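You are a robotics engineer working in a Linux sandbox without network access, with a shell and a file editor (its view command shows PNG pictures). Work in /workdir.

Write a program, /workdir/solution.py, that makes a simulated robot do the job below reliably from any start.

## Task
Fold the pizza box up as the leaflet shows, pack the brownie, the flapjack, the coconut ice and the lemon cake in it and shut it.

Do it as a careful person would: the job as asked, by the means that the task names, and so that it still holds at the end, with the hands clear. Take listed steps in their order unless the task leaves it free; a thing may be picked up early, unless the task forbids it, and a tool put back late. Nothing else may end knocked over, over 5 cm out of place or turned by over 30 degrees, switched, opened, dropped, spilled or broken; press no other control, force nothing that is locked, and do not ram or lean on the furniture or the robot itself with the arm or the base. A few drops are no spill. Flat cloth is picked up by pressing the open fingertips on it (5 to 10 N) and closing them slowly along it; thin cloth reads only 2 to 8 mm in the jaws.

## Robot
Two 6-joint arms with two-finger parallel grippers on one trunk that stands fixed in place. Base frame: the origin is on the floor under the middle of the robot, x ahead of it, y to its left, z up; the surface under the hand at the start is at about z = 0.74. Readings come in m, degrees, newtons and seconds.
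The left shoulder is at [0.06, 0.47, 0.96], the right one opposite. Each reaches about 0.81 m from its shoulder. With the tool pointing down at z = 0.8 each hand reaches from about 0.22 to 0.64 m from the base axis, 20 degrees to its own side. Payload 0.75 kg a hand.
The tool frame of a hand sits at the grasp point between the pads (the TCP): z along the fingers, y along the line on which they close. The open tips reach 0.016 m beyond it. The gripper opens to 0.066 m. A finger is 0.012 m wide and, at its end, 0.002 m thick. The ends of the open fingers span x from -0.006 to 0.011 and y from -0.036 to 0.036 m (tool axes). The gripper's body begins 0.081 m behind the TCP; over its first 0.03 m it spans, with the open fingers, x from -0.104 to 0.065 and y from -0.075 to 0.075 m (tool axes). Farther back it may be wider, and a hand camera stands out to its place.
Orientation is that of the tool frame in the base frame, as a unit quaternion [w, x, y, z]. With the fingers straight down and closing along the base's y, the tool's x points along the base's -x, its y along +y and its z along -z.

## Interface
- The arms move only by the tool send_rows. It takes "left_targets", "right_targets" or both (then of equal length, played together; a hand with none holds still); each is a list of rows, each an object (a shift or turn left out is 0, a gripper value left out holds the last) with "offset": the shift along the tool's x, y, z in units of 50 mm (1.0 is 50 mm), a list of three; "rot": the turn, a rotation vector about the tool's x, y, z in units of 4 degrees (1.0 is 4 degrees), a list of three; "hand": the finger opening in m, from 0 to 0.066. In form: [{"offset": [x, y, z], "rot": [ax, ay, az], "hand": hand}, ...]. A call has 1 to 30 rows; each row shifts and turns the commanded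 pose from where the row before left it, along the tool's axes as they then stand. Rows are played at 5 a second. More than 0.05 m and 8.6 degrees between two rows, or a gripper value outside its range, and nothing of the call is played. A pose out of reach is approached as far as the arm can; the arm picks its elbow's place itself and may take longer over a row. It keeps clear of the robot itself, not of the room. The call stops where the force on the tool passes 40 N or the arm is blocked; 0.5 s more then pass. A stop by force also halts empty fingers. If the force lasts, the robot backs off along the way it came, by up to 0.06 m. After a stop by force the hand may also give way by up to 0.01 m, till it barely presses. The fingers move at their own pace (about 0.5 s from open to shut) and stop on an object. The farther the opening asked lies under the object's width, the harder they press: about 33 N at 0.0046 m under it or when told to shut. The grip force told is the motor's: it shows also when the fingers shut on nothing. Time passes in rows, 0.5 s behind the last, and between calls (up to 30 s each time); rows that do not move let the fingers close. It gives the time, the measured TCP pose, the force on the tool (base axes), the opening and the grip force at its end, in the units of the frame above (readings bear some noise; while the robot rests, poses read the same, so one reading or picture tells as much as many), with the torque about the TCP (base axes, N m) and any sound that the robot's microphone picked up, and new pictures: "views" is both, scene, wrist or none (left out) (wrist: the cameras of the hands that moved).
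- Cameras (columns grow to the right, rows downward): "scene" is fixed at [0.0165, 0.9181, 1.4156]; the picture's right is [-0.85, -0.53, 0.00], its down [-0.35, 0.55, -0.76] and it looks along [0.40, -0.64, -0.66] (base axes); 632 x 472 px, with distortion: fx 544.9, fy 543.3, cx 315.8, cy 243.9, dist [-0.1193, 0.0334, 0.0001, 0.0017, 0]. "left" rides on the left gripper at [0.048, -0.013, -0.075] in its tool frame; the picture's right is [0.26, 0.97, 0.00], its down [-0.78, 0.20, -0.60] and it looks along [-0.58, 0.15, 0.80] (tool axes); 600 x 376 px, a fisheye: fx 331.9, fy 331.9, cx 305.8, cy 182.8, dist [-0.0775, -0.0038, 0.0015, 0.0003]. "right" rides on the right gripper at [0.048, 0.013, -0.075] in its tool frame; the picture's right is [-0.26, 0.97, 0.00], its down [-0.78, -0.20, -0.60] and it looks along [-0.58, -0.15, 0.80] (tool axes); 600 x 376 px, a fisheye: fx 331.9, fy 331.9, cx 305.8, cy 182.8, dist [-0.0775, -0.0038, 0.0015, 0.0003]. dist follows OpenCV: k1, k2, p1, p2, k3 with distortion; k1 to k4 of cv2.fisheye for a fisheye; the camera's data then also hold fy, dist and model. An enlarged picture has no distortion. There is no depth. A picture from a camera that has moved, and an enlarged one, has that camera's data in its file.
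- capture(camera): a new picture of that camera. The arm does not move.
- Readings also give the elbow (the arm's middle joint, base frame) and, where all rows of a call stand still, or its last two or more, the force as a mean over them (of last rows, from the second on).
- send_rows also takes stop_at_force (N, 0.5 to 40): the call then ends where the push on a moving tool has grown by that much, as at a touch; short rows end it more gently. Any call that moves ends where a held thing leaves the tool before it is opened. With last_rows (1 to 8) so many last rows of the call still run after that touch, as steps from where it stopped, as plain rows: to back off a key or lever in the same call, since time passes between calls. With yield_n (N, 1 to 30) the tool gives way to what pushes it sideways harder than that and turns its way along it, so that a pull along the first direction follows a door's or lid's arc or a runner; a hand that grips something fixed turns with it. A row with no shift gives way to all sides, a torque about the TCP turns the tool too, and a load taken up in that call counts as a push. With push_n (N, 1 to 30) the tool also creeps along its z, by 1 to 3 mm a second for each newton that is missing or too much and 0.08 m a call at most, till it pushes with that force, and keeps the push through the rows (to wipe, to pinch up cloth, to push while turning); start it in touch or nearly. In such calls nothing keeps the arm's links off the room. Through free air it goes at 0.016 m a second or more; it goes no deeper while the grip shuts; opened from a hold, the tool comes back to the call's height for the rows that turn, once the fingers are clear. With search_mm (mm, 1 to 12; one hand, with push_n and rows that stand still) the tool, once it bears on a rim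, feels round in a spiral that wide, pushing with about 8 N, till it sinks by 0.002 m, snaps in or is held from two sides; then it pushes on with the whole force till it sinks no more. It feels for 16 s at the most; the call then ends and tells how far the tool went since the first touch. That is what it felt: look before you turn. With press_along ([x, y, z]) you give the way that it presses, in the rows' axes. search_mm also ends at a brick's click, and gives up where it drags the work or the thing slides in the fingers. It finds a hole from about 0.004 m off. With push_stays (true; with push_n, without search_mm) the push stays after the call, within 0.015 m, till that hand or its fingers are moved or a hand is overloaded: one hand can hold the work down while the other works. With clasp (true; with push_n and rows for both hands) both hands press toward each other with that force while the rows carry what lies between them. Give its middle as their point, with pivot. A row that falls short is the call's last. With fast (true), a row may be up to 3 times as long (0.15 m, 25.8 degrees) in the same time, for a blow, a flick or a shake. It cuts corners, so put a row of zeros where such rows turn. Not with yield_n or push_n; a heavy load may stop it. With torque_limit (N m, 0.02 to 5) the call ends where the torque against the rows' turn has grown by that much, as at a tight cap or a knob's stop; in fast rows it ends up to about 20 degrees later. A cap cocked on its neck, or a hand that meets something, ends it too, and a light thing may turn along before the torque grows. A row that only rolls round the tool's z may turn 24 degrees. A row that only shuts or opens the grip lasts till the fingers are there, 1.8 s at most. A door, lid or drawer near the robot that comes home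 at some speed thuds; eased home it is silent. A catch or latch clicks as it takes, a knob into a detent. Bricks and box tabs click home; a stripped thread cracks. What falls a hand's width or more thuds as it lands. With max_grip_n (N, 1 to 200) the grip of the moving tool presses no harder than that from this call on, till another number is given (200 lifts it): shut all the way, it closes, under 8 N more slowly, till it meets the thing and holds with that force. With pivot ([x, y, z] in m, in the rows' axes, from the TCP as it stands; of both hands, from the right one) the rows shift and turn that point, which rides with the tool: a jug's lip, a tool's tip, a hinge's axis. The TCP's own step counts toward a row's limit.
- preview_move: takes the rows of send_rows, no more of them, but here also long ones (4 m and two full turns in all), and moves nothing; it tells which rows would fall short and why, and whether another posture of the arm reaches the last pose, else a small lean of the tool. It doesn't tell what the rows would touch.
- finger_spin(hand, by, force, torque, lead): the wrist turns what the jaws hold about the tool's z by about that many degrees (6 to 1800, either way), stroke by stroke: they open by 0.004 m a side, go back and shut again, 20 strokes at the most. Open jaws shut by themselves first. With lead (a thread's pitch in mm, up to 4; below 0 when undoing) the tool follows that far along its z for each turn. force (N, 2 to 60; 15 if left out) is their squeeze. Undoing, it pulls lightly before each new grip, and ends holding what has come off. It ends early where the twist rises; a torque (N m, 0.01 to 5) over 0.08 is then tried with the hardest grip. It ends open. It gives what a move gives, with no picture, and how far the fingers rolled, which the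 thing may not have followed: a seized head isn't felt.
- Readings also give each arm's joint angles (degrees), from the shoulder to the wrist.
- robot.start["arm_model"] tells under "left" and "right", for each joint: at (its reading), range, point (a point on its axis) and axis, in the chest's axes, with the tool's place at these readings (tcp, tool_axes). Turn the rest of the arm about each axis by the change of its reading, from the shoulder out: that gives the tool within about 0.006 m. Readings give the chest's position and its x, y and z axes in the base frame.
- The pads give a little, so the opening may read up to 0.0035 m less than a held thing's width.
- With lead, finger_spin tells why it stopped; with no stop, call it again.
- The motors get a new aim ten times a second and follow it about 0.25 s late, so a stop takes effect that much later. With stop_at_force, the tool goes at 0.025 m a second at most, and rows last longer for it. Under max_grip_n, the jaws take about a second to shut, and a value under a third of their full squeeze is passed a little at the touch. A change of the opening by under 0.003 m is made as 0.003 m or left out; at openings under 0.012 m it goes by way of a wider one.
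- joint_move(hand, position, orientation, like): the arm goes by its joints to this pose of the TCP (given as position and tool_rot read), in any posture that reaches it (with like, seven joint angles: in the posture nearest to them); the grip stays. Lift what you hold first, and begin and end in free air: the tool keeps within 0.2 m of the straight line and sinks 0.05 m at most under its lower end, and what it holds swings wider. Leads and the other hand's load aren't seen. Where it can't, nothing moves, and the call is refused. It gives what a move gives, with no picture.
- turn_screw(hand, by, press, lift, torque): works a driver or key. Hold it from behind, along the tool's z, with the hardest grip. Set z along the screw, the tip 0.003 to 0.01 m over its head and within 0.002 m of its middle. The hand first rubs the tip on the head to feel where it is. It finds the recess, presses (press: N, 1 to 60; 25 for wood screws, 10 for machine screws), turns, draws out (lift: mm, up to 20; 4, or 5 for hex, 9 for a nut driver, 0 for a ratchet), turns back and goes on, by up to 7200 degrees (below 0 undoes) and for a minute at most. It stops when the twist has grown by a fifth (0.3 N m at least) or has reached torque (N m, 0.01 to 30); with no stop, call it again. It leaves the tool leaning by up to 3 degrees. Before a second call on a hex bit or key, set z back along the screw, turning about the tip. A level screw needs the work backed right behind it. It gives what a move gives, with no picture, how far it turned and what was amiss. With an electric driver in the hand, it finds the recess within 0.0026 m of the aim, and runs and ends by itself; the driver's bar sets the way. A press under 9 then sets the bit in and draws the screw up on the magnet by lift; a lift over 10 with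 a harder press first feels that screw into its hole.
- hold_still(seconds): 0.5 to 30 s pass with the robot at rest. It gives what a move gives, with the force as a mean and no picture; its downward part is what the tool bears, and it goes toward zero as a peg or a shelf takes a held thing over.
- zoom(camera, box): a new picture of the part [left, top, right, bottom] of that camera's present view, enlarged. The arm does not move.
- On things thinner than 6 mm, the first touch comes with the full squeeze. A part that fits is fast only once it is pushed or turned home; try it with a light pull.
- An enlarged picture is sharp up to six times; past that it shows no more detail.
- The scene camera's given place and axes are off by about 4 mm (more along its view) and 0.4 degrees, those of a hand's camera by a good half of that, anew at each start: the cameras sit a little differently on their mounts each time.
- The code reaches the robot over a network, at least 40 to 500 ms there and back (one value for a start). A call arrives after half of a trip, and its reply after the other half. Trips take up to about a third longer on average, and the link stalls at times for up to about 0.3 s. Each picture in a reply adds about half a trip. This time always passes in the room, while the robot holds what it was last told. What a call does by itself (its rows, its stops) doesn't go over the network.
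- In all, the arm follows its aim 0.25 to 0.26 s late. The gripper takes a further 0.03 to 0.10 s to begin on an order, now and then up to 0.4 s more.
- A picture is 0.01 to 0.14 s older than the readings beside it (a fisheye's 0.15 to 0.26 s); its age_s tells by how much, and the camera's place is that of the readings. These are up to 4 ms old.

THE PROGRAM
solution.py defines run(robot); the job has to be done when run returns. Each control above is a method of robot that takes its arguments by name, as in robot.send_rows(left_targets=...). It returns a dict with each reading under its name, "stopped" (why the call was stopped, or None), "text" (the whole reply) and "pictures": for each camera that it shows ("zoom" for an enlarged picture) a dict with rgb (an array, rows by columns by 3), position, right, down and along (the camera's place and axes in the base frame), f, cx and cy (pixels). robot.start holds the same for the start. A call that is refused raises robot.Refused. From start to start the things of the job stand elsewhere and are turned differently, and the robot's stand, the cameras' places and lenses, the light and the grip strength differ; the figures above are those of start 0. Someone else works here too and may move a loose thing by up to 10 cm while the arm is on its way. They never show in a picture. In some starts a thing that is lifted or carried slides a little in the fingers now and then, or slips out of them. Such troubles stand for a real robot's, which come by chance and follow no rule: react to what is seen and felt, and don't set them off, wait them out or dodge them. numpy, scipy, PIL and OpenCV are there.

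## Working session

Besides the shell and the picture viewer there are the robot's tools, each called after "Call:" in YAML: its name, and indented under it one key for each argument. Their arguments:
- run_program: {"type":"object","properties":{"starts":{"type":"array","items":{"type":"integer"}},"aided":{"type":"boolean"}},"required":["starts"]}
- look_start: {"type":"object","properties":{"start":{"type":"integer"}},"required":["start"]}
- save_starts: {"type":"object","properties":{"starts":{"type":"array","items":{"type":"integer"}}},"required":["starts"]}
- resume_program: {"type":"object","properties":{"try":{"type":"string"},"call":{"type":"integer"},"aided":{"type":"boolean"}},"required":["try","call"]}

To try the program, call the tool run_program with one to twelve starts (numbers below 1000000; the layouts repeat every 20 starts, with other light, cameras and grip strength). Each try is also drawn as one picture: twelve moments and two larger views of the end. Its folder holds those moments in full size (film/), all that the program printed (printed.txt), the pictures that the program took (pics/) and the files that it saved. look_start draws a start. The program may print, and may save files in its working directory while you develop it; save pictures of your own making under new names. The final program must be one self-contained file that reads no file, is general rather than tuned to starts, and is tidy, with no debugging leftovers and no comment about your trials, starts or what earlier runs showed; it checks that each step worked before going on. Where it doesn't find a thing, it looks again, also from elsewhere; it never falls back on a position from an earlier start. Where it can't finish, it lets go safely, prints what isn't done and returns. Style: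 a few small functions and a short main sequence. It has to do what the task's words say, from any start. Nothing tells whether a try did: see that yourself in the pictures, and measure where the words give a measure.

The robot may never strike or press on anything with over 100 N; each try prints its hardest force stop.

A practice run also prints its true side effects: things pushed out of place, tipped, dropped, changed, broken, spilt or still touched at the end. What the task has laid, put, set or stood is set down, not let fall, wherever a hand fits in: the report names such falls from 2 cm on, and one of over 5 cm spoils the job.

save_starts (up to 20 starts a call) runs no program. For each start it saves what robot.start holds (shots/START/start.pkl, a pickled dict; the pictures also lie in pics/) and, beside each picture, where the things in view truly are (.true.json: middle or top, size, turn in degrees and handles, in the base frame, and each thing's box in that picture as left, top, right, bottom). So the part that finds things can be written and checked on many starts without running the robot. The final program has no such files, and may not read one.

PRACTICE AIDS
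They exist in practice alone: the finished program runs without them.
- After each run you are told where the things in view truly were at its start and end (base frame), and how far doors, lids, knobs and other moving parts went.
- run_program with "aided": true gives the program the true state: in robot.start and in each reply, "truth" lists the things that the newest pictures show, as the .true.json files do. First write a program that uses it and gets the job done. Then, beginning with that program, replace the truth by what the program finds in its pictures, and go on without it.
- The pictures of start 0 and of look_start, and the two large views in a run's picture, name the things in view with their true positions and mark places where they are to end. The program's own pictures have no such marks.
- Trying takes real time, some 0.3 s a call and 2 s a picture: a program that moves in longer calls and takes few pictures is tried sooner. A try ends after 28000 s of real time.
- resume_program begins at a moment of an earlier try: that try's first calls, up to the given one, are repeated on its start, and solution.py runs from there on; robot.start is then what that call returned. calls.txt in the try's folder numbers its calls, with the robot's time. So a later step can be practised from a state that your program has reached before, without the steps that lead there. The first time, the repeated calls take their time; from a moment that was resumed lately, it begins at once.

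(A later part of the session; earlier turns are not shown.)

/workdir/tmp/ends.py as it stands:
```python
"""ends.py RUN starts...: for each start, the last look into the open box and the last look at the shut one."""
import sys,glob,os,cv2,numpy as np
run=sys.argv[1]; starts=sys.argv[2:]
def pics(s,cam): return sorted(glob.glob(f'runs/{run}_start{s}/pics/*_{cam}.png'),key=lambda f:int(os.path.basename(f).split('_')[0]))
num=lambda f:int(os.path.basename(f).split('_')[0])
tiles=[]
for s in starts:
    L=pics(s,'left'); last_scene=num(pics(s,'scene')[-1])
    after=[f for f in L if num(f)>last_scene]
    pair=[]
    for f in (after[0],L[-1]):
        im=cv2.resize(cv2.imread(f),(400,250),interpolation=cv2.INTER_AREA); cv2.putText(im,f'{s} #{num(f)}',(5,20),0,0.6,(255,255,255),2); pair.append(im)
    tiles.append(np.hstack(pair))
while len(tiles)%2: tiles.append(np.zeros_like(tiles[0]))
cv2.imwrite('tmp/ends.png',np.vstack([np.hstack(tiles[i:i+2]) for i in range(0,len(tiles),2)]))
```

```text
truly, at the end (base frame, m): pizza box middle [0.299, 0.077, 0.741], turned 0.0 degrees; feeding bottle middle [0.49, -0.58, 0.793], turned -90.0 degrees; pizza box back wall middle [0.299, 0.17, 0.767], turned to 87.7 degrees (shut 90.0, open 0.0); feeding bottle middle [0.49, -0.67, 0.793], turned -110.0 degrees; pizza box lid middle [0.299, 0.084, 0.789], turned to 94.5 degrees (shut 90.0, open 0.0); square cake slab middle [0.464, -0.099, 0.744], turned -169.0 degrees; pizza box left side middle [0.213, 0.077, 0.767], turned to 89.7 degrees (shut 90.0, open 0.0); pizza box wall top middle [0.3, -0.011, 0.793], turned to 76.0 degrees (shut 90.0, open 0.0); pizza box right lid wing middle [0.381, 0.082, 0.769], turned to 91.0 degrees (shut 90.0, open 0.0); pizza box right side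 middle [0.386, 0.078, 0.767], turned to 89.6 degrees (shut 90.0, open 0.0); pizza box front wall middle [0.3, -0.014, 0.767], turned to 89.7 degrees (shut 90.0, open 0.0); pizza box inner wall middle [0.3, -0.008, 0.769], turned to 104.2 degrees (shut 90.0, open 0.0); feeding bottle middle [0.49, -0.76, 0.793], turned -70.0 degrees; leaflet middle [0.681, 0.377, 0.873], turned -96.0 degrees
truly, parts that move: pizza box front wall turns from 90 (shut) to 0 (open) degrees: -0 at the start, -1.3 to 94.3 on the way, 89.7 at the end; pizza box wall top turns from 90 (shut) to 0 (open) degrees: -0 at the start, -0.8 to 80.3 on the way, 76 at the end; pizza box inner wall turns from 90 (shut) to 0 (open) degrees: 0 at the start, -0.1 to 147.2 on the way, 104.2 at the end; pizza box right front ear turns from 90 (shut) to 0 (open) degrees: -0 at the start, -9.9 to 141.3 on the way, 89.6 at the end; pizza box left front ear turns from 90 (shut) to 0 (open) degrees: -0 at the start, -5.2 to 141.6 on the way, 89.6 at the end; pizza box right side turns from 90 (shut) to 0 (open) degrees: 0 at the start, 0 to 139.3 on the way, 89.6 at the end; pizza box left side turns from 90 (shut) to 0 (open) degrees: 0 at the start, 0 to 136.3 on the way, 89.7 at the end; pizza box back wall turns from 90 (shut) to 0 (open) degrees: -0 at the start, -1 to 90.7 on the way, 87.7 at the end

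start 391: the program ran to its end; ended at 1647 s after 1058 calls; force stops 2, the hardest at 41 N; side effects: none; picture: runs/091_start391/film.png
truly, at the start (base frame, m): pizza box middle [0.268, 0.173, 0.741], turned 6.0 degrees; brownie middle [0.41, -0.233, 0.759], turned -35.0 degrees; pizza box inside top [0.268, 0.174, 0.743], turned 6.0 degrees; flapjack middle [0.34, -0.184, 0.759], turned -34.0 degrees; coconut ice middle [0.353, -0.315, 0.759], turned -31.0 degrees; lemon cake middle [0.283, -0.266, 0.759], turned -35.0 degrees; pizza box inner wall middle [0.285, -0.001, 0.741], turned to -0.0 degrees (shut 90.0, open 0.0); pizza box wall top middle [0.282, 0.027, 0.741], turned to -0.0 degrees (shut 90.0, open 0.0); pizza box front wall middle [0.279, 0.056, 0.741], turned to -0.0 degrees (shut 90.0, open 0.0); pizza box right front ear middle [0.391, 0.067, 0.741], turned to -0.0 degrees (shut 90.0, open 0.0); pizza box left front ear middle [0.168, 0.045, 0.741], turned to -0.0 degrees (shut 90.0, open 0.0); square cake slab middle [0.347, -0.25, 0.744], turned -35.0 degrees; pizza box right side middle [0.38, 0.184, 0.741], turned to 0.0 degrees (shut 90.0, open 0.0); pizza box left side middle [0.156, 0.162, 0.741], turned to 0.0 degrees (shut 90.0, open 0.0); pizza box back wall middle [0.257, 0.289, 0.741], turned to -0.0 degrees (shut 90.0, open 0.0); pizza box right back ear middle [0.368, 0.3, 0.741], turned to 0.0 degrees (shut 90.0, open 0.0)
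truly, at the end (base frame, m): pizza box middle [0.317, 0.044, 0.741], turned -2.0 degrees; brownie middle [0.282, 0.013, 0.754], turned -92.0 degrees; pizza box inside top [0.317, 0.045, 0.743], turned -2.0 degrees; flapjack middle [0.351, 0.074, 0.754], turned -92.0 degrees; square cake slab middle [0.346, -0.25, 0.744], turned -35.0 degrees; pizza box back wall middle [0.32, 0.136, 0.767], turned to 87.7 degrees (shut 90.0, open 0.0); pizza box left back ear middle [0.262, 0.134, 0.767], turned to 90.4 degrees (shut 90.0, open 0.0); pizza box right back ear middle [0.378, 0.13, 0.767], turned to 90.3 degrees (shut 90.0, open 0.0); pizza box wall top middle [0.314, -0.045, 0.793], turned to 76.5 degrees (shut 90.0, open 0.0); feeding bottle middle [0.44, -0.73, 0.793], turned -90.0 degrees; pizza box front wall middle [0.314, -0.048, 0.767], turned to 89.6 degrees (shut 90.0, open 0.0); pizza box inner wall middle [0.315, -0.041, 0.769], turned to 102.6 degrees (shut 90.0, open 0.0); pizza box lid flap middle [0.315, -0.036, 0.765], turned to 85.3 degrees (shut 90.0, open 0.0); pizza box lid middle [0.318, 0.051, 0.789], turned to 94.4 degrees (shut 90.0, open 0.0); pizza box left lid wing middle [0.236, 0.051, 0.769], turned to 90.1 degrees (shut 90.0, open 0.0); pizza box left side middle [0.231, 0.047, 0.767], turned to 89.7 degrees (shut 90.0, open 0.0)
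truly, parts that move: pizza box inner wall turns from 90 (shut) to 0 (open) degrees: -0 at the start, -0.4 to 146.7 on the way, 102.6 at the end; pizza box wall top turns from 90 (shut) to 0 (open) degrees: -0 at the start, -0.3 to 80.4 on the way, 76.5 at the end; pizza box front wall turns from 90 (shut) to 0 (open) degrees: -0 at the start, -0.2 to 90.5 on the way, 89.6 at the end; pizza box right front ear turns from 90 (shut) to 0 (open) degrees: -0 at the start, -17.1 to 141.1 on the way, 89.6 at the end; pizza box left front ear turns from 90 (shut) to 0 (open) degrees: -0 at the start, -10.5 to 141.5 on the way, 89.6 at the end; pizza box right side turns from 90 (shut) to 0 (open) degrees: 0 at the start, 0 to 142.3 on the way, 89.6 at the end; pizza box left side turns from 90 (shut) to 0 (open) degrees: 0 at the start, 0 to 139.7 on the way, 89.7 at the end; pizza box back wall turns from 90 (shut) to 0 (open) degrees: -0 at the start, -0.8 to 90.7 on the way, 87.7 at the end

start 399: the program ran to its end; ended at 1589 s after 1034 calls; force stops 2, the hardest at 41 N; side effects: none; picture: runs/091_start399/film.png
truly, at the start (base frame, m): pizza box middle [0.308, 0.185, 0.741], turned 0.0 degrees; brownie middle [0.427, -0.08, 0.759], turned 60.0 degrees; pizza box inside top [0.308, 0.187, 0.743], turned 0.0 degrees; flapjack middle [0.385, -0.155, 0.759], turned 62.0 degrees; coconut ice middle [0.514, -0.129, 0.759], turned 64.0 degrees; lemon cake middle [0.472, -0.204, 0.759], turned 61.0 degrees; pizza box front wall middle [0.308, 0.068, 0.741], turned to -0.0 degrees (shut 90.0, open 0.0); pizza box wall top middle [0.308, 0.039, 0.741], turned to -0.0 degrees (shut 90.0, open 0.0); pizza box right front ear middle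 [0.42, 0.068, 0.741], turned to -0.0 degrees (shut 90.0, open 0.0); pizza box inner wall middle [0.308, 0.01, 0.741], turned to 0.0 degrees (shut 90.0, open 0.0); pizza box right side middle [0.42, 0.185, 0.741], turned to 0.0 degrees (shut 90.0, open 0.0); pizza box left front ear middle [0.196, 0.067, 0.741], turned to -0.0 degrees (shut 90.0, open 0.0); pizza box left side middle [0.196, 0.185, 0.741], turned to 0.0 degrees (shut 90.0, open 0.0); square cake slab middle [0.45, -0.142, 0.744], turned 61.0 degrees; pizza box back wall middle [0.308, 0.302, 0.741], turned to -0.0 degrees (shut 90.0, open 0.0); pizza box right back ear middle [0.42, 0.302, 0.741], turned to 0.0 degrees (shut 90.0, open 0.0)
truly, at the end (base frame, m): pizza box middle [0.331, 0.06, 0.741], turned -31.0 degrees; pizza box inside top [0.332, 0.061, 0.743], turned -31.0 degrees; feeding bottle middle [0.44, -0.68, 0.793], turned -90.0 degrees; square cake slab middle [0.45, -0.142, 0.744], turned 61.0 degrees; pizza box back wall middle [0.379, 0.139, 0.767], turned to 87.7 degrees (shut 90.0, open 0.0); pizza box left lid wing middle [0.264, 0.106, 0.77], turned to 93.0 degrees (shut 90.0, open 0.0); pizza box left side middle [0.257, 0.105, 0.767], turned to 89.5 degrees (shut 90.0, open 0.0); pizza box lid middle [0.334, 0.066, 0.79], turned to 93.9 degrees (shut 90.0, open 0.0); pizza box wall top middle [0.285, -0.016, 0.793], turned to 76.5 degrees (shut 90.0, open 0.0); feeding bottle middle [0.44, -0.77, 0.793], turned -110.0 degrees; pizza box front wall middle [0.283, -0.018, 0.767], turned to 89.7 degrees (shut 90.0, open 0.0); pizza box inner wall middle [0.286, -0.013, 0.769], turned to 103.1 degrees (shut 90.0, open 0.0); pizza box lid flap middle [0.289, -0.009, 0.767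], turned to 85.2 degrees (shut 90.0, open 0.0)
truly, parts that move: pizza box front wall turns from 90 (shut) to 0 (open) degrees: -0 at the start, -2 to 90.5 on the way, 89.7 at the end; pizza box wall top turns from 90 (shut) to 0 (open) degrees: -0 at the start, -1.1 to 80.6 on the way, 76.5 at the end; pizza box right front ear turns from 90 (shut) to 0 (open) degrees: -0 at the start, -8 to 140.6 on the way, 89.6 at the end; pizza box inner wall turns from 90 (shut) to 0 (open) degrees: 0 at the start, -0.2 to 147.9 on the way, 103.1 at the end; pizza box right side turns from 90 (shut) to 0 (open) degrees: 0 at the start, 0 to 138.5 on the way, 89.5 at the end; pizza box left front ear turns from 90 (shut) to 0 (open) degrees: -0 at the start, -3.3 to 142 on the way, 89.6 at the end; pizza box left side turns from 90 (shut) to 0 (open) degrees: 0 at the start, 0 to 136.1 on the way, 89.5 at the end; pizza box back wall turns from 90 (shut) to 0 (open) degrees: -0 at the start, -0.7 to 90.7 on the way, 87.7 at the end
```

```bash
cd /workdir; S="372 373 374 375 376 377 378 379 382 385 391 399"; for s in $S; do echo "== $s: $(head -3 runs/091_start$s/printed.txt)"; done; python3 tmp/ends.py 091 $S; cmp solution.py runs/091_start399/solution.py && cmp solution.py runs/090_start360/solution.py && echo "same file"; grep -n "#" solution.py | grep -v "# -----" | cut -c1-170; grep -n -i "open(\|pickle\|truth\|debug\|import " solution.py
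```

```text
== 372: 
== 373: 
== 374: 
== 375: 
== 376: 
== 377: 
== 378: 
== 379: 
== 382: 
== 385: 
== 391: 
== 399: 
same file
567:# name: least and greatest hue, least chroma, least red, and how far down from its top the cake has that colour
612:# Viewpoints: x and y from the box's middle, z, then yaw, lean and the direction of the lean.
863:PIN_REACH = {'wing': 27}    # pinning farther in than this, the leaning gripper would bend the other wing
1348:        for least in (165, 175):    # the second look is from lower down, where a lid that is just ajar shows
6:import re
7:from contextlib import suppress
8:from itertools import cycle
10:import cv2
11:import numpy as np
12:from scipy import ndimage
13:from scipy.optimize import least_squares
14:from scipy.spatial.transform import Rotation
```

View /workdir/tmp/ends.png

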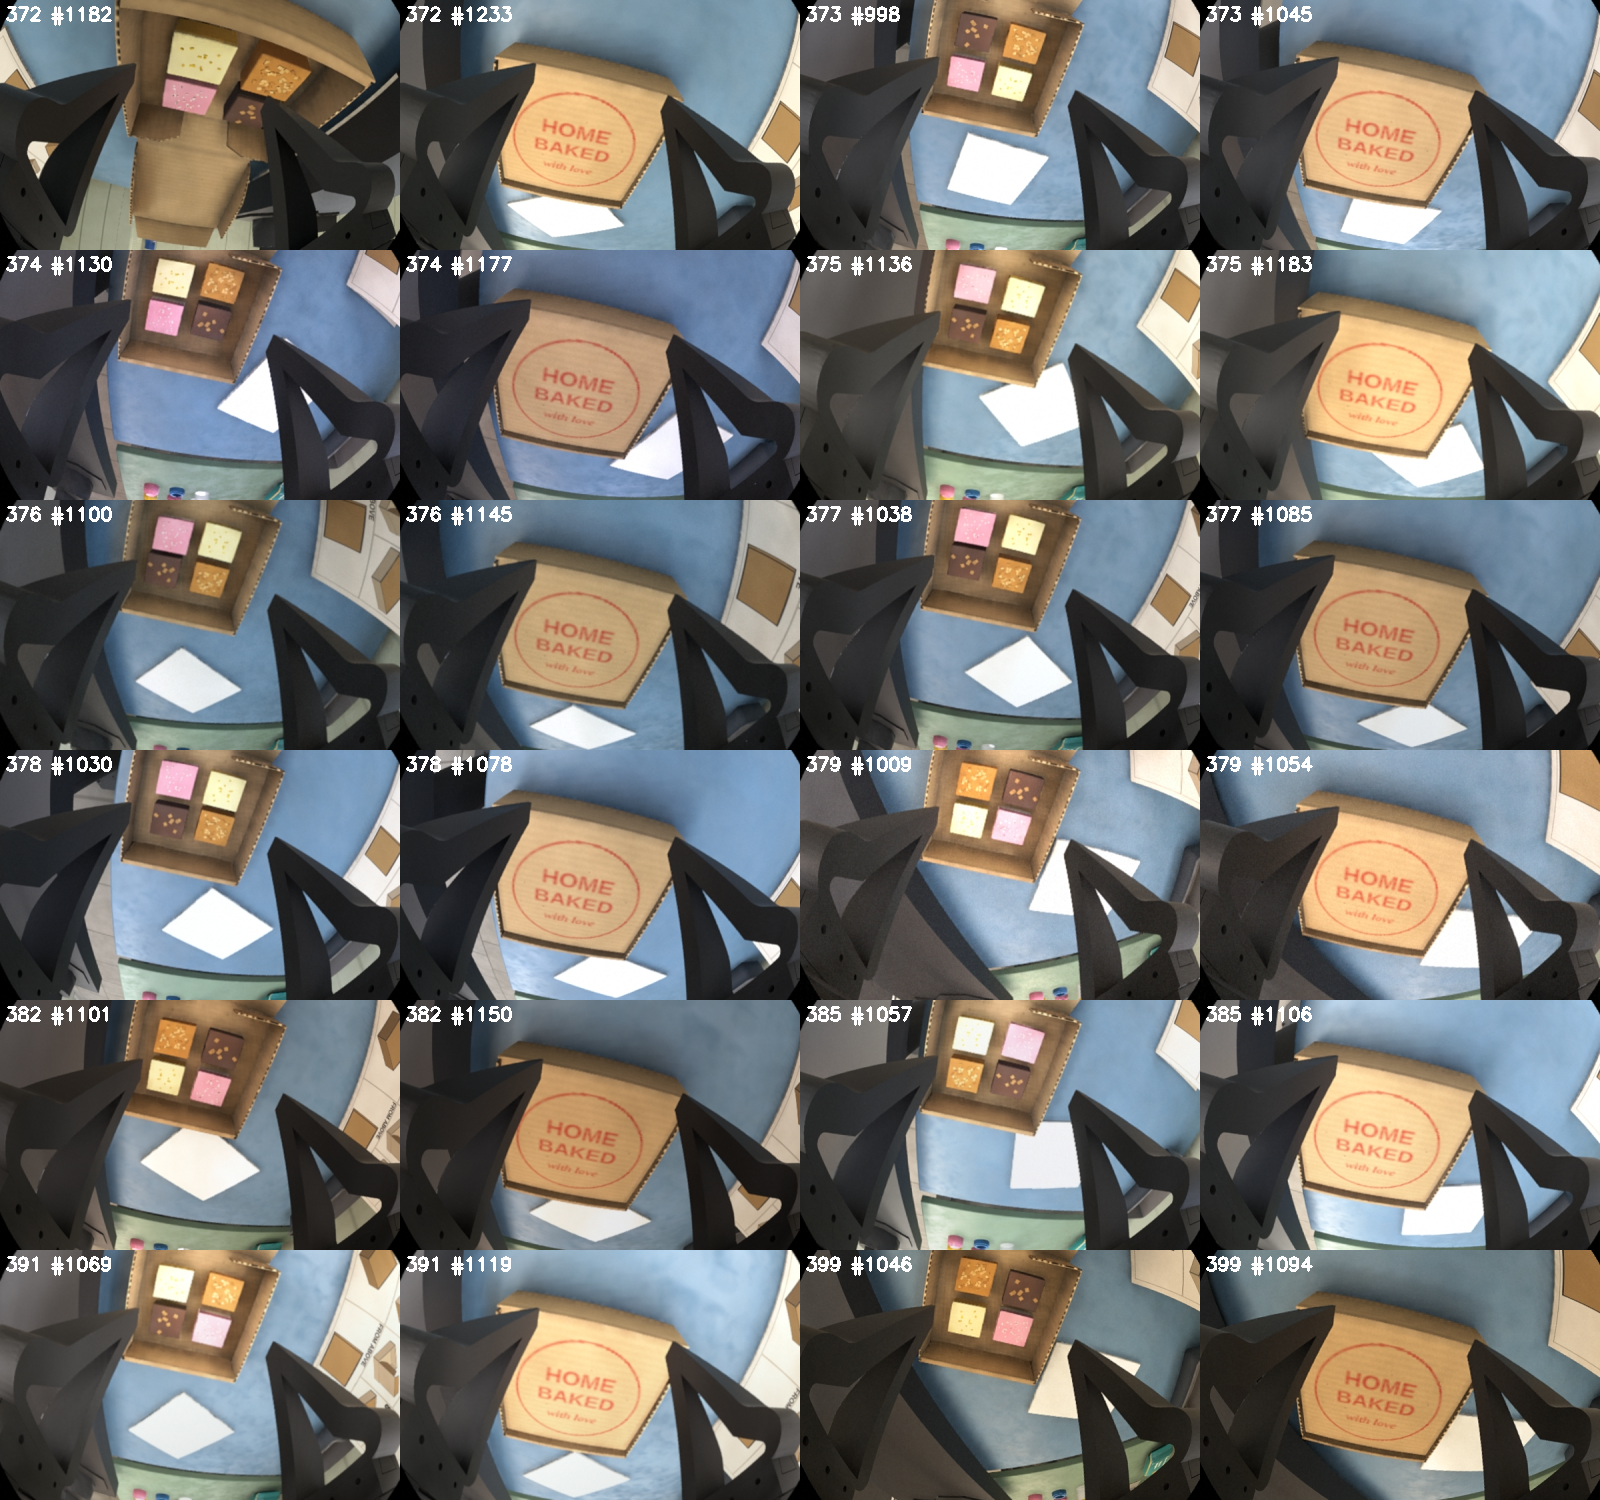

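```bash
cd /workdir; for d in runs/090_start* runs/091_start*; do echo -n "${d#runs/}:$(ls $d/pics/*_scene.png | grep -v '/000_' | wc -l)/$(ls $d/pics/*_right.png | wc -l) "; done; echo; cut -d' ' -f4- runs/09[01]_start*/calls.txt | sort | uniq -c | sort -rn | head
```

```text
090_start360:8/20 090_start361:11/22 090_start362:8/18 090_start363:9/19 090_start364:8/24 090_start365:8/18 090_start366:9/22 090_start367:9/25 090_start368:9/21 090_start369:8/20 090_start370:8/20 090_start371:8/20 091_start372:8/15 091_start373:8/20 091_start374:8/22 091_start375:9/21 091_start376:9/21 091_start377:8/20 091_start378:8/20 091_start379:9/21 091_start382:8/22 091_start385:8/20 091_start391:9/23 091_start399:8/21 
  22420 send_rows
   2596 capture
    265 hold_still
    142 joint_move
     13 zoom
```

```bash
cd /workdir; cat > tmp/retry.py <<'E'
import sys,glob,os,cv2,numpy as np
num=lambda f:int(os.path.basename(f).split('_')[0])
d='runs/090_start361'
F=sorted(glob.glob(d+'/pics/*.png'),key=num); sc=[num(f) for f in F if 'scene' in f and num(f)>0]; print(sc)
F=[f for f in F if sc[0]-8<=num(f)<=sc[-1]+12 and 'scene' not in f]
T=[]
for f in F:
    im=cv2.resize(cv2.imread(f),(320,200),interpolation=cv2.INTER_AREA); cv2.putText(im,os.path.basename(f)[:-4],(5,18),0,0.55,(255,255,255),2); T.append(im)
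while len(T)%5: T.append(np.zeros_like(T[0]))
cv2.imwrite('tmp/retry.png',np.vstack([np.hstack(T[i:i+5]) for i in range(0,len(T),5)]))
T=[]
for d in ('090_start363','090_start366','090_start367','090_start368','091_start375','091_start376','091_start379','091_start391'):
    F=sorted(glob.glob(f'runs/{d}/pics/*.png'),key=num); sc=[num(f) for f in F if 'scene' in f and num(f)>0]
    print(d,' '.join(f"{num(f)}{os.path.basename(f).split('_')[1][0]}" for f in F if sc[0]<=num(f)<=sc[-1]+10))
E
python3 tmp/retry.py
```

```text
[975, 991, 1005, 1020, 1032, 1045, 1060, 1077, 1092, 1107, 1121]
090_start363 867s 873l 880s 886l 889l 892l 894s 900r 907l 918l 920s 926r 933s 939r 943l 946l 948s 954r 962s 968r 973l 976l 978s 983r 992s 998r
090_start366 889s 893r 900s 906r 910l 914l 916s 920r 927l 929s 933r 936r 945s 951r 955l 958l 960s 964r 971s 977r 981l 984l 986s 990r 999s 1005r 1009l
090_start367 1113s 1117r 1125s 1131r 1132z 1136l 1139l 1141s 1145r 1152l 1154s 1159r 1166s 1172r 1176l 1179l 1181s 1188r 1197s 1203r 1207l 1210l 1212s 1217r 1221r 1230s 1236r 1237z
090_start368 966s 972r 973z 980s 986r 991l 994l 996s 1003r 1009s 1015r 1019l 1022l 1024s 1030r 1037l 1039s 1043r 1052s 1058r 1062l 1065l 1067s 1073r 1081s 1087r 1091l
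091_start375 994s 998r 1005s 1011r 1012z 1017l 1021l 1023s 1027r 1031r 1040s 1046r 1047z 1051l 1054l 1055s 1062l 1069s 1075l 1078l 1082l 1083s 1088l 1089z 1097l 1107l 1109s 1113r 1116r 1125s 1131r
091_start376 983s 988r 994s 1000r 1005l 1008l 1010s 1014r 1021s 1027r 1031l 1034l 1036s 1040r 1048l 1050s 1054r 1061s 1067r 1071l 1075l 1077s 1081r 1090s 1096r 1100l
091_start379 891s 896r 902s 908r 912l 916l 918s 923r 930s 936r 940l 943l 945s 949r 955s 961r 965l 968l 970s 975r 976z 983l 985s 991r 998s 1004r
091_start391 940s 945r 954s 960r 961z 965l 969l 971s 978r 986s 992r 993z 997l 1000l 1002s 1008r 1015l 1017s 1023r 1031s 1037r 1041l 1044l 1046s 1051r 1059s 1065r 1069l
```

View /workdir/tmp/retry.png

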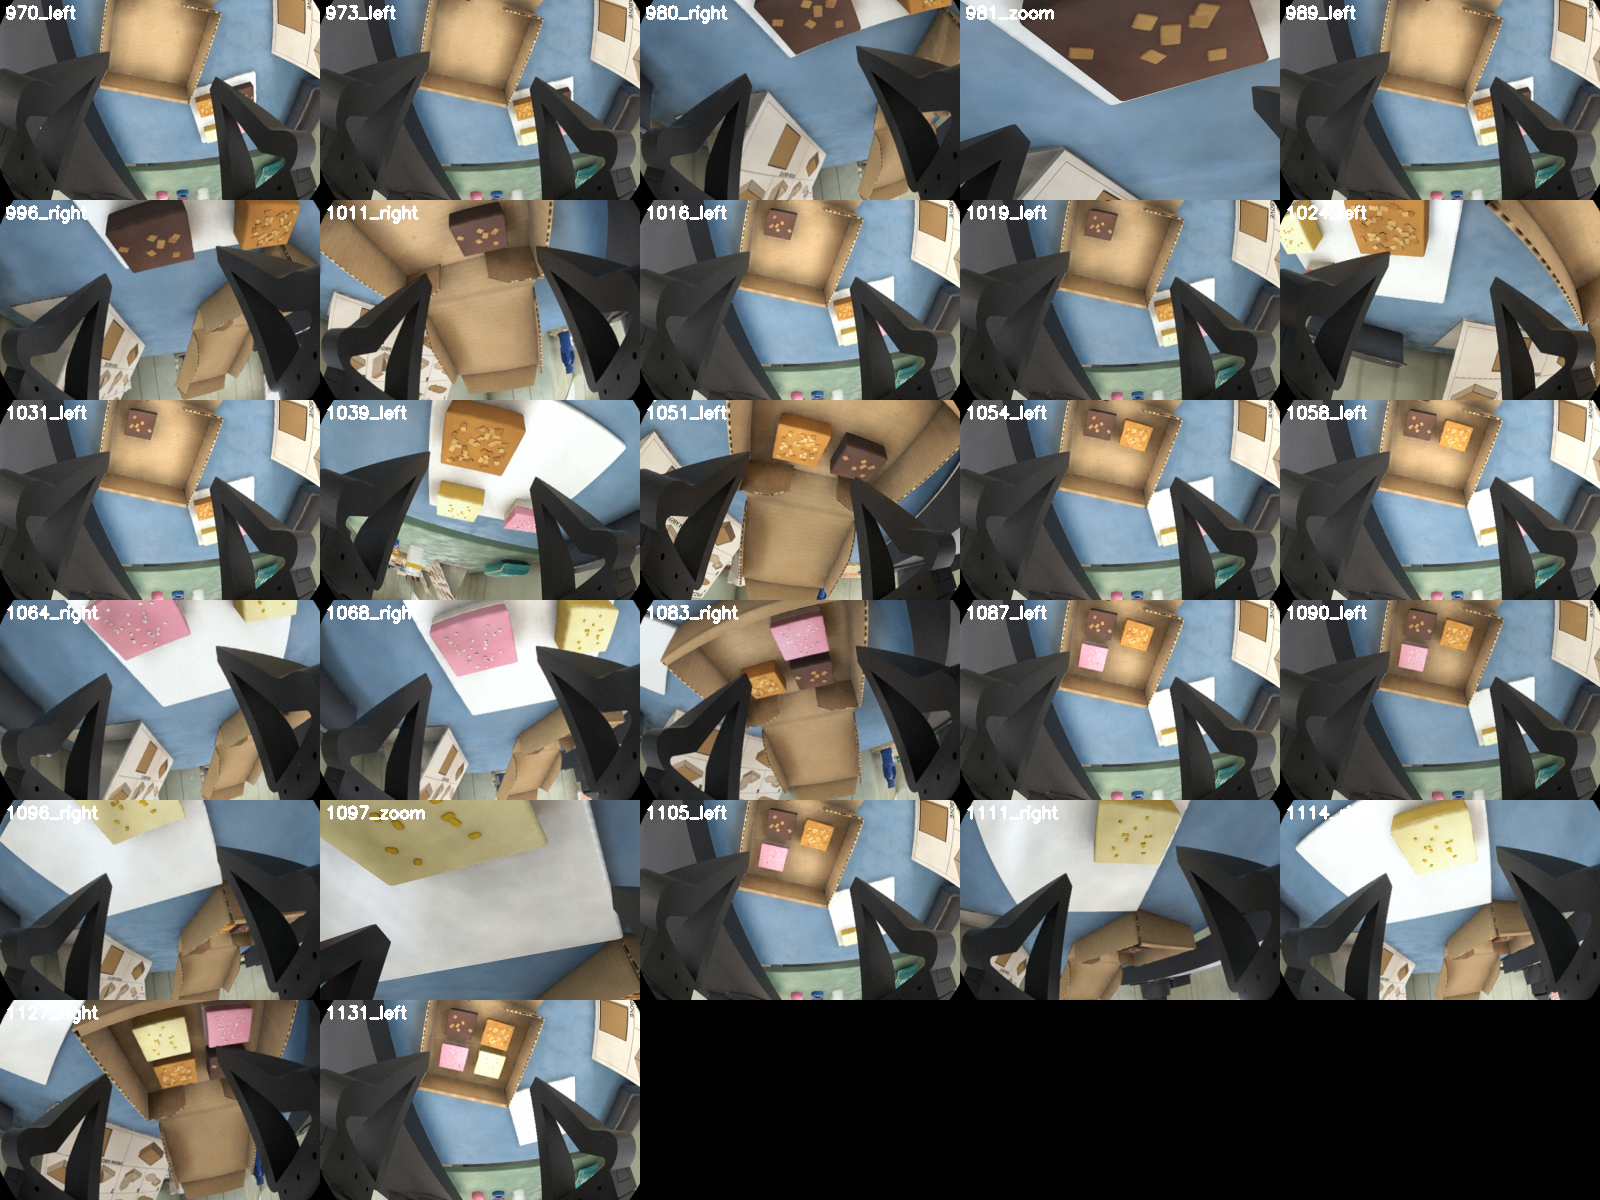

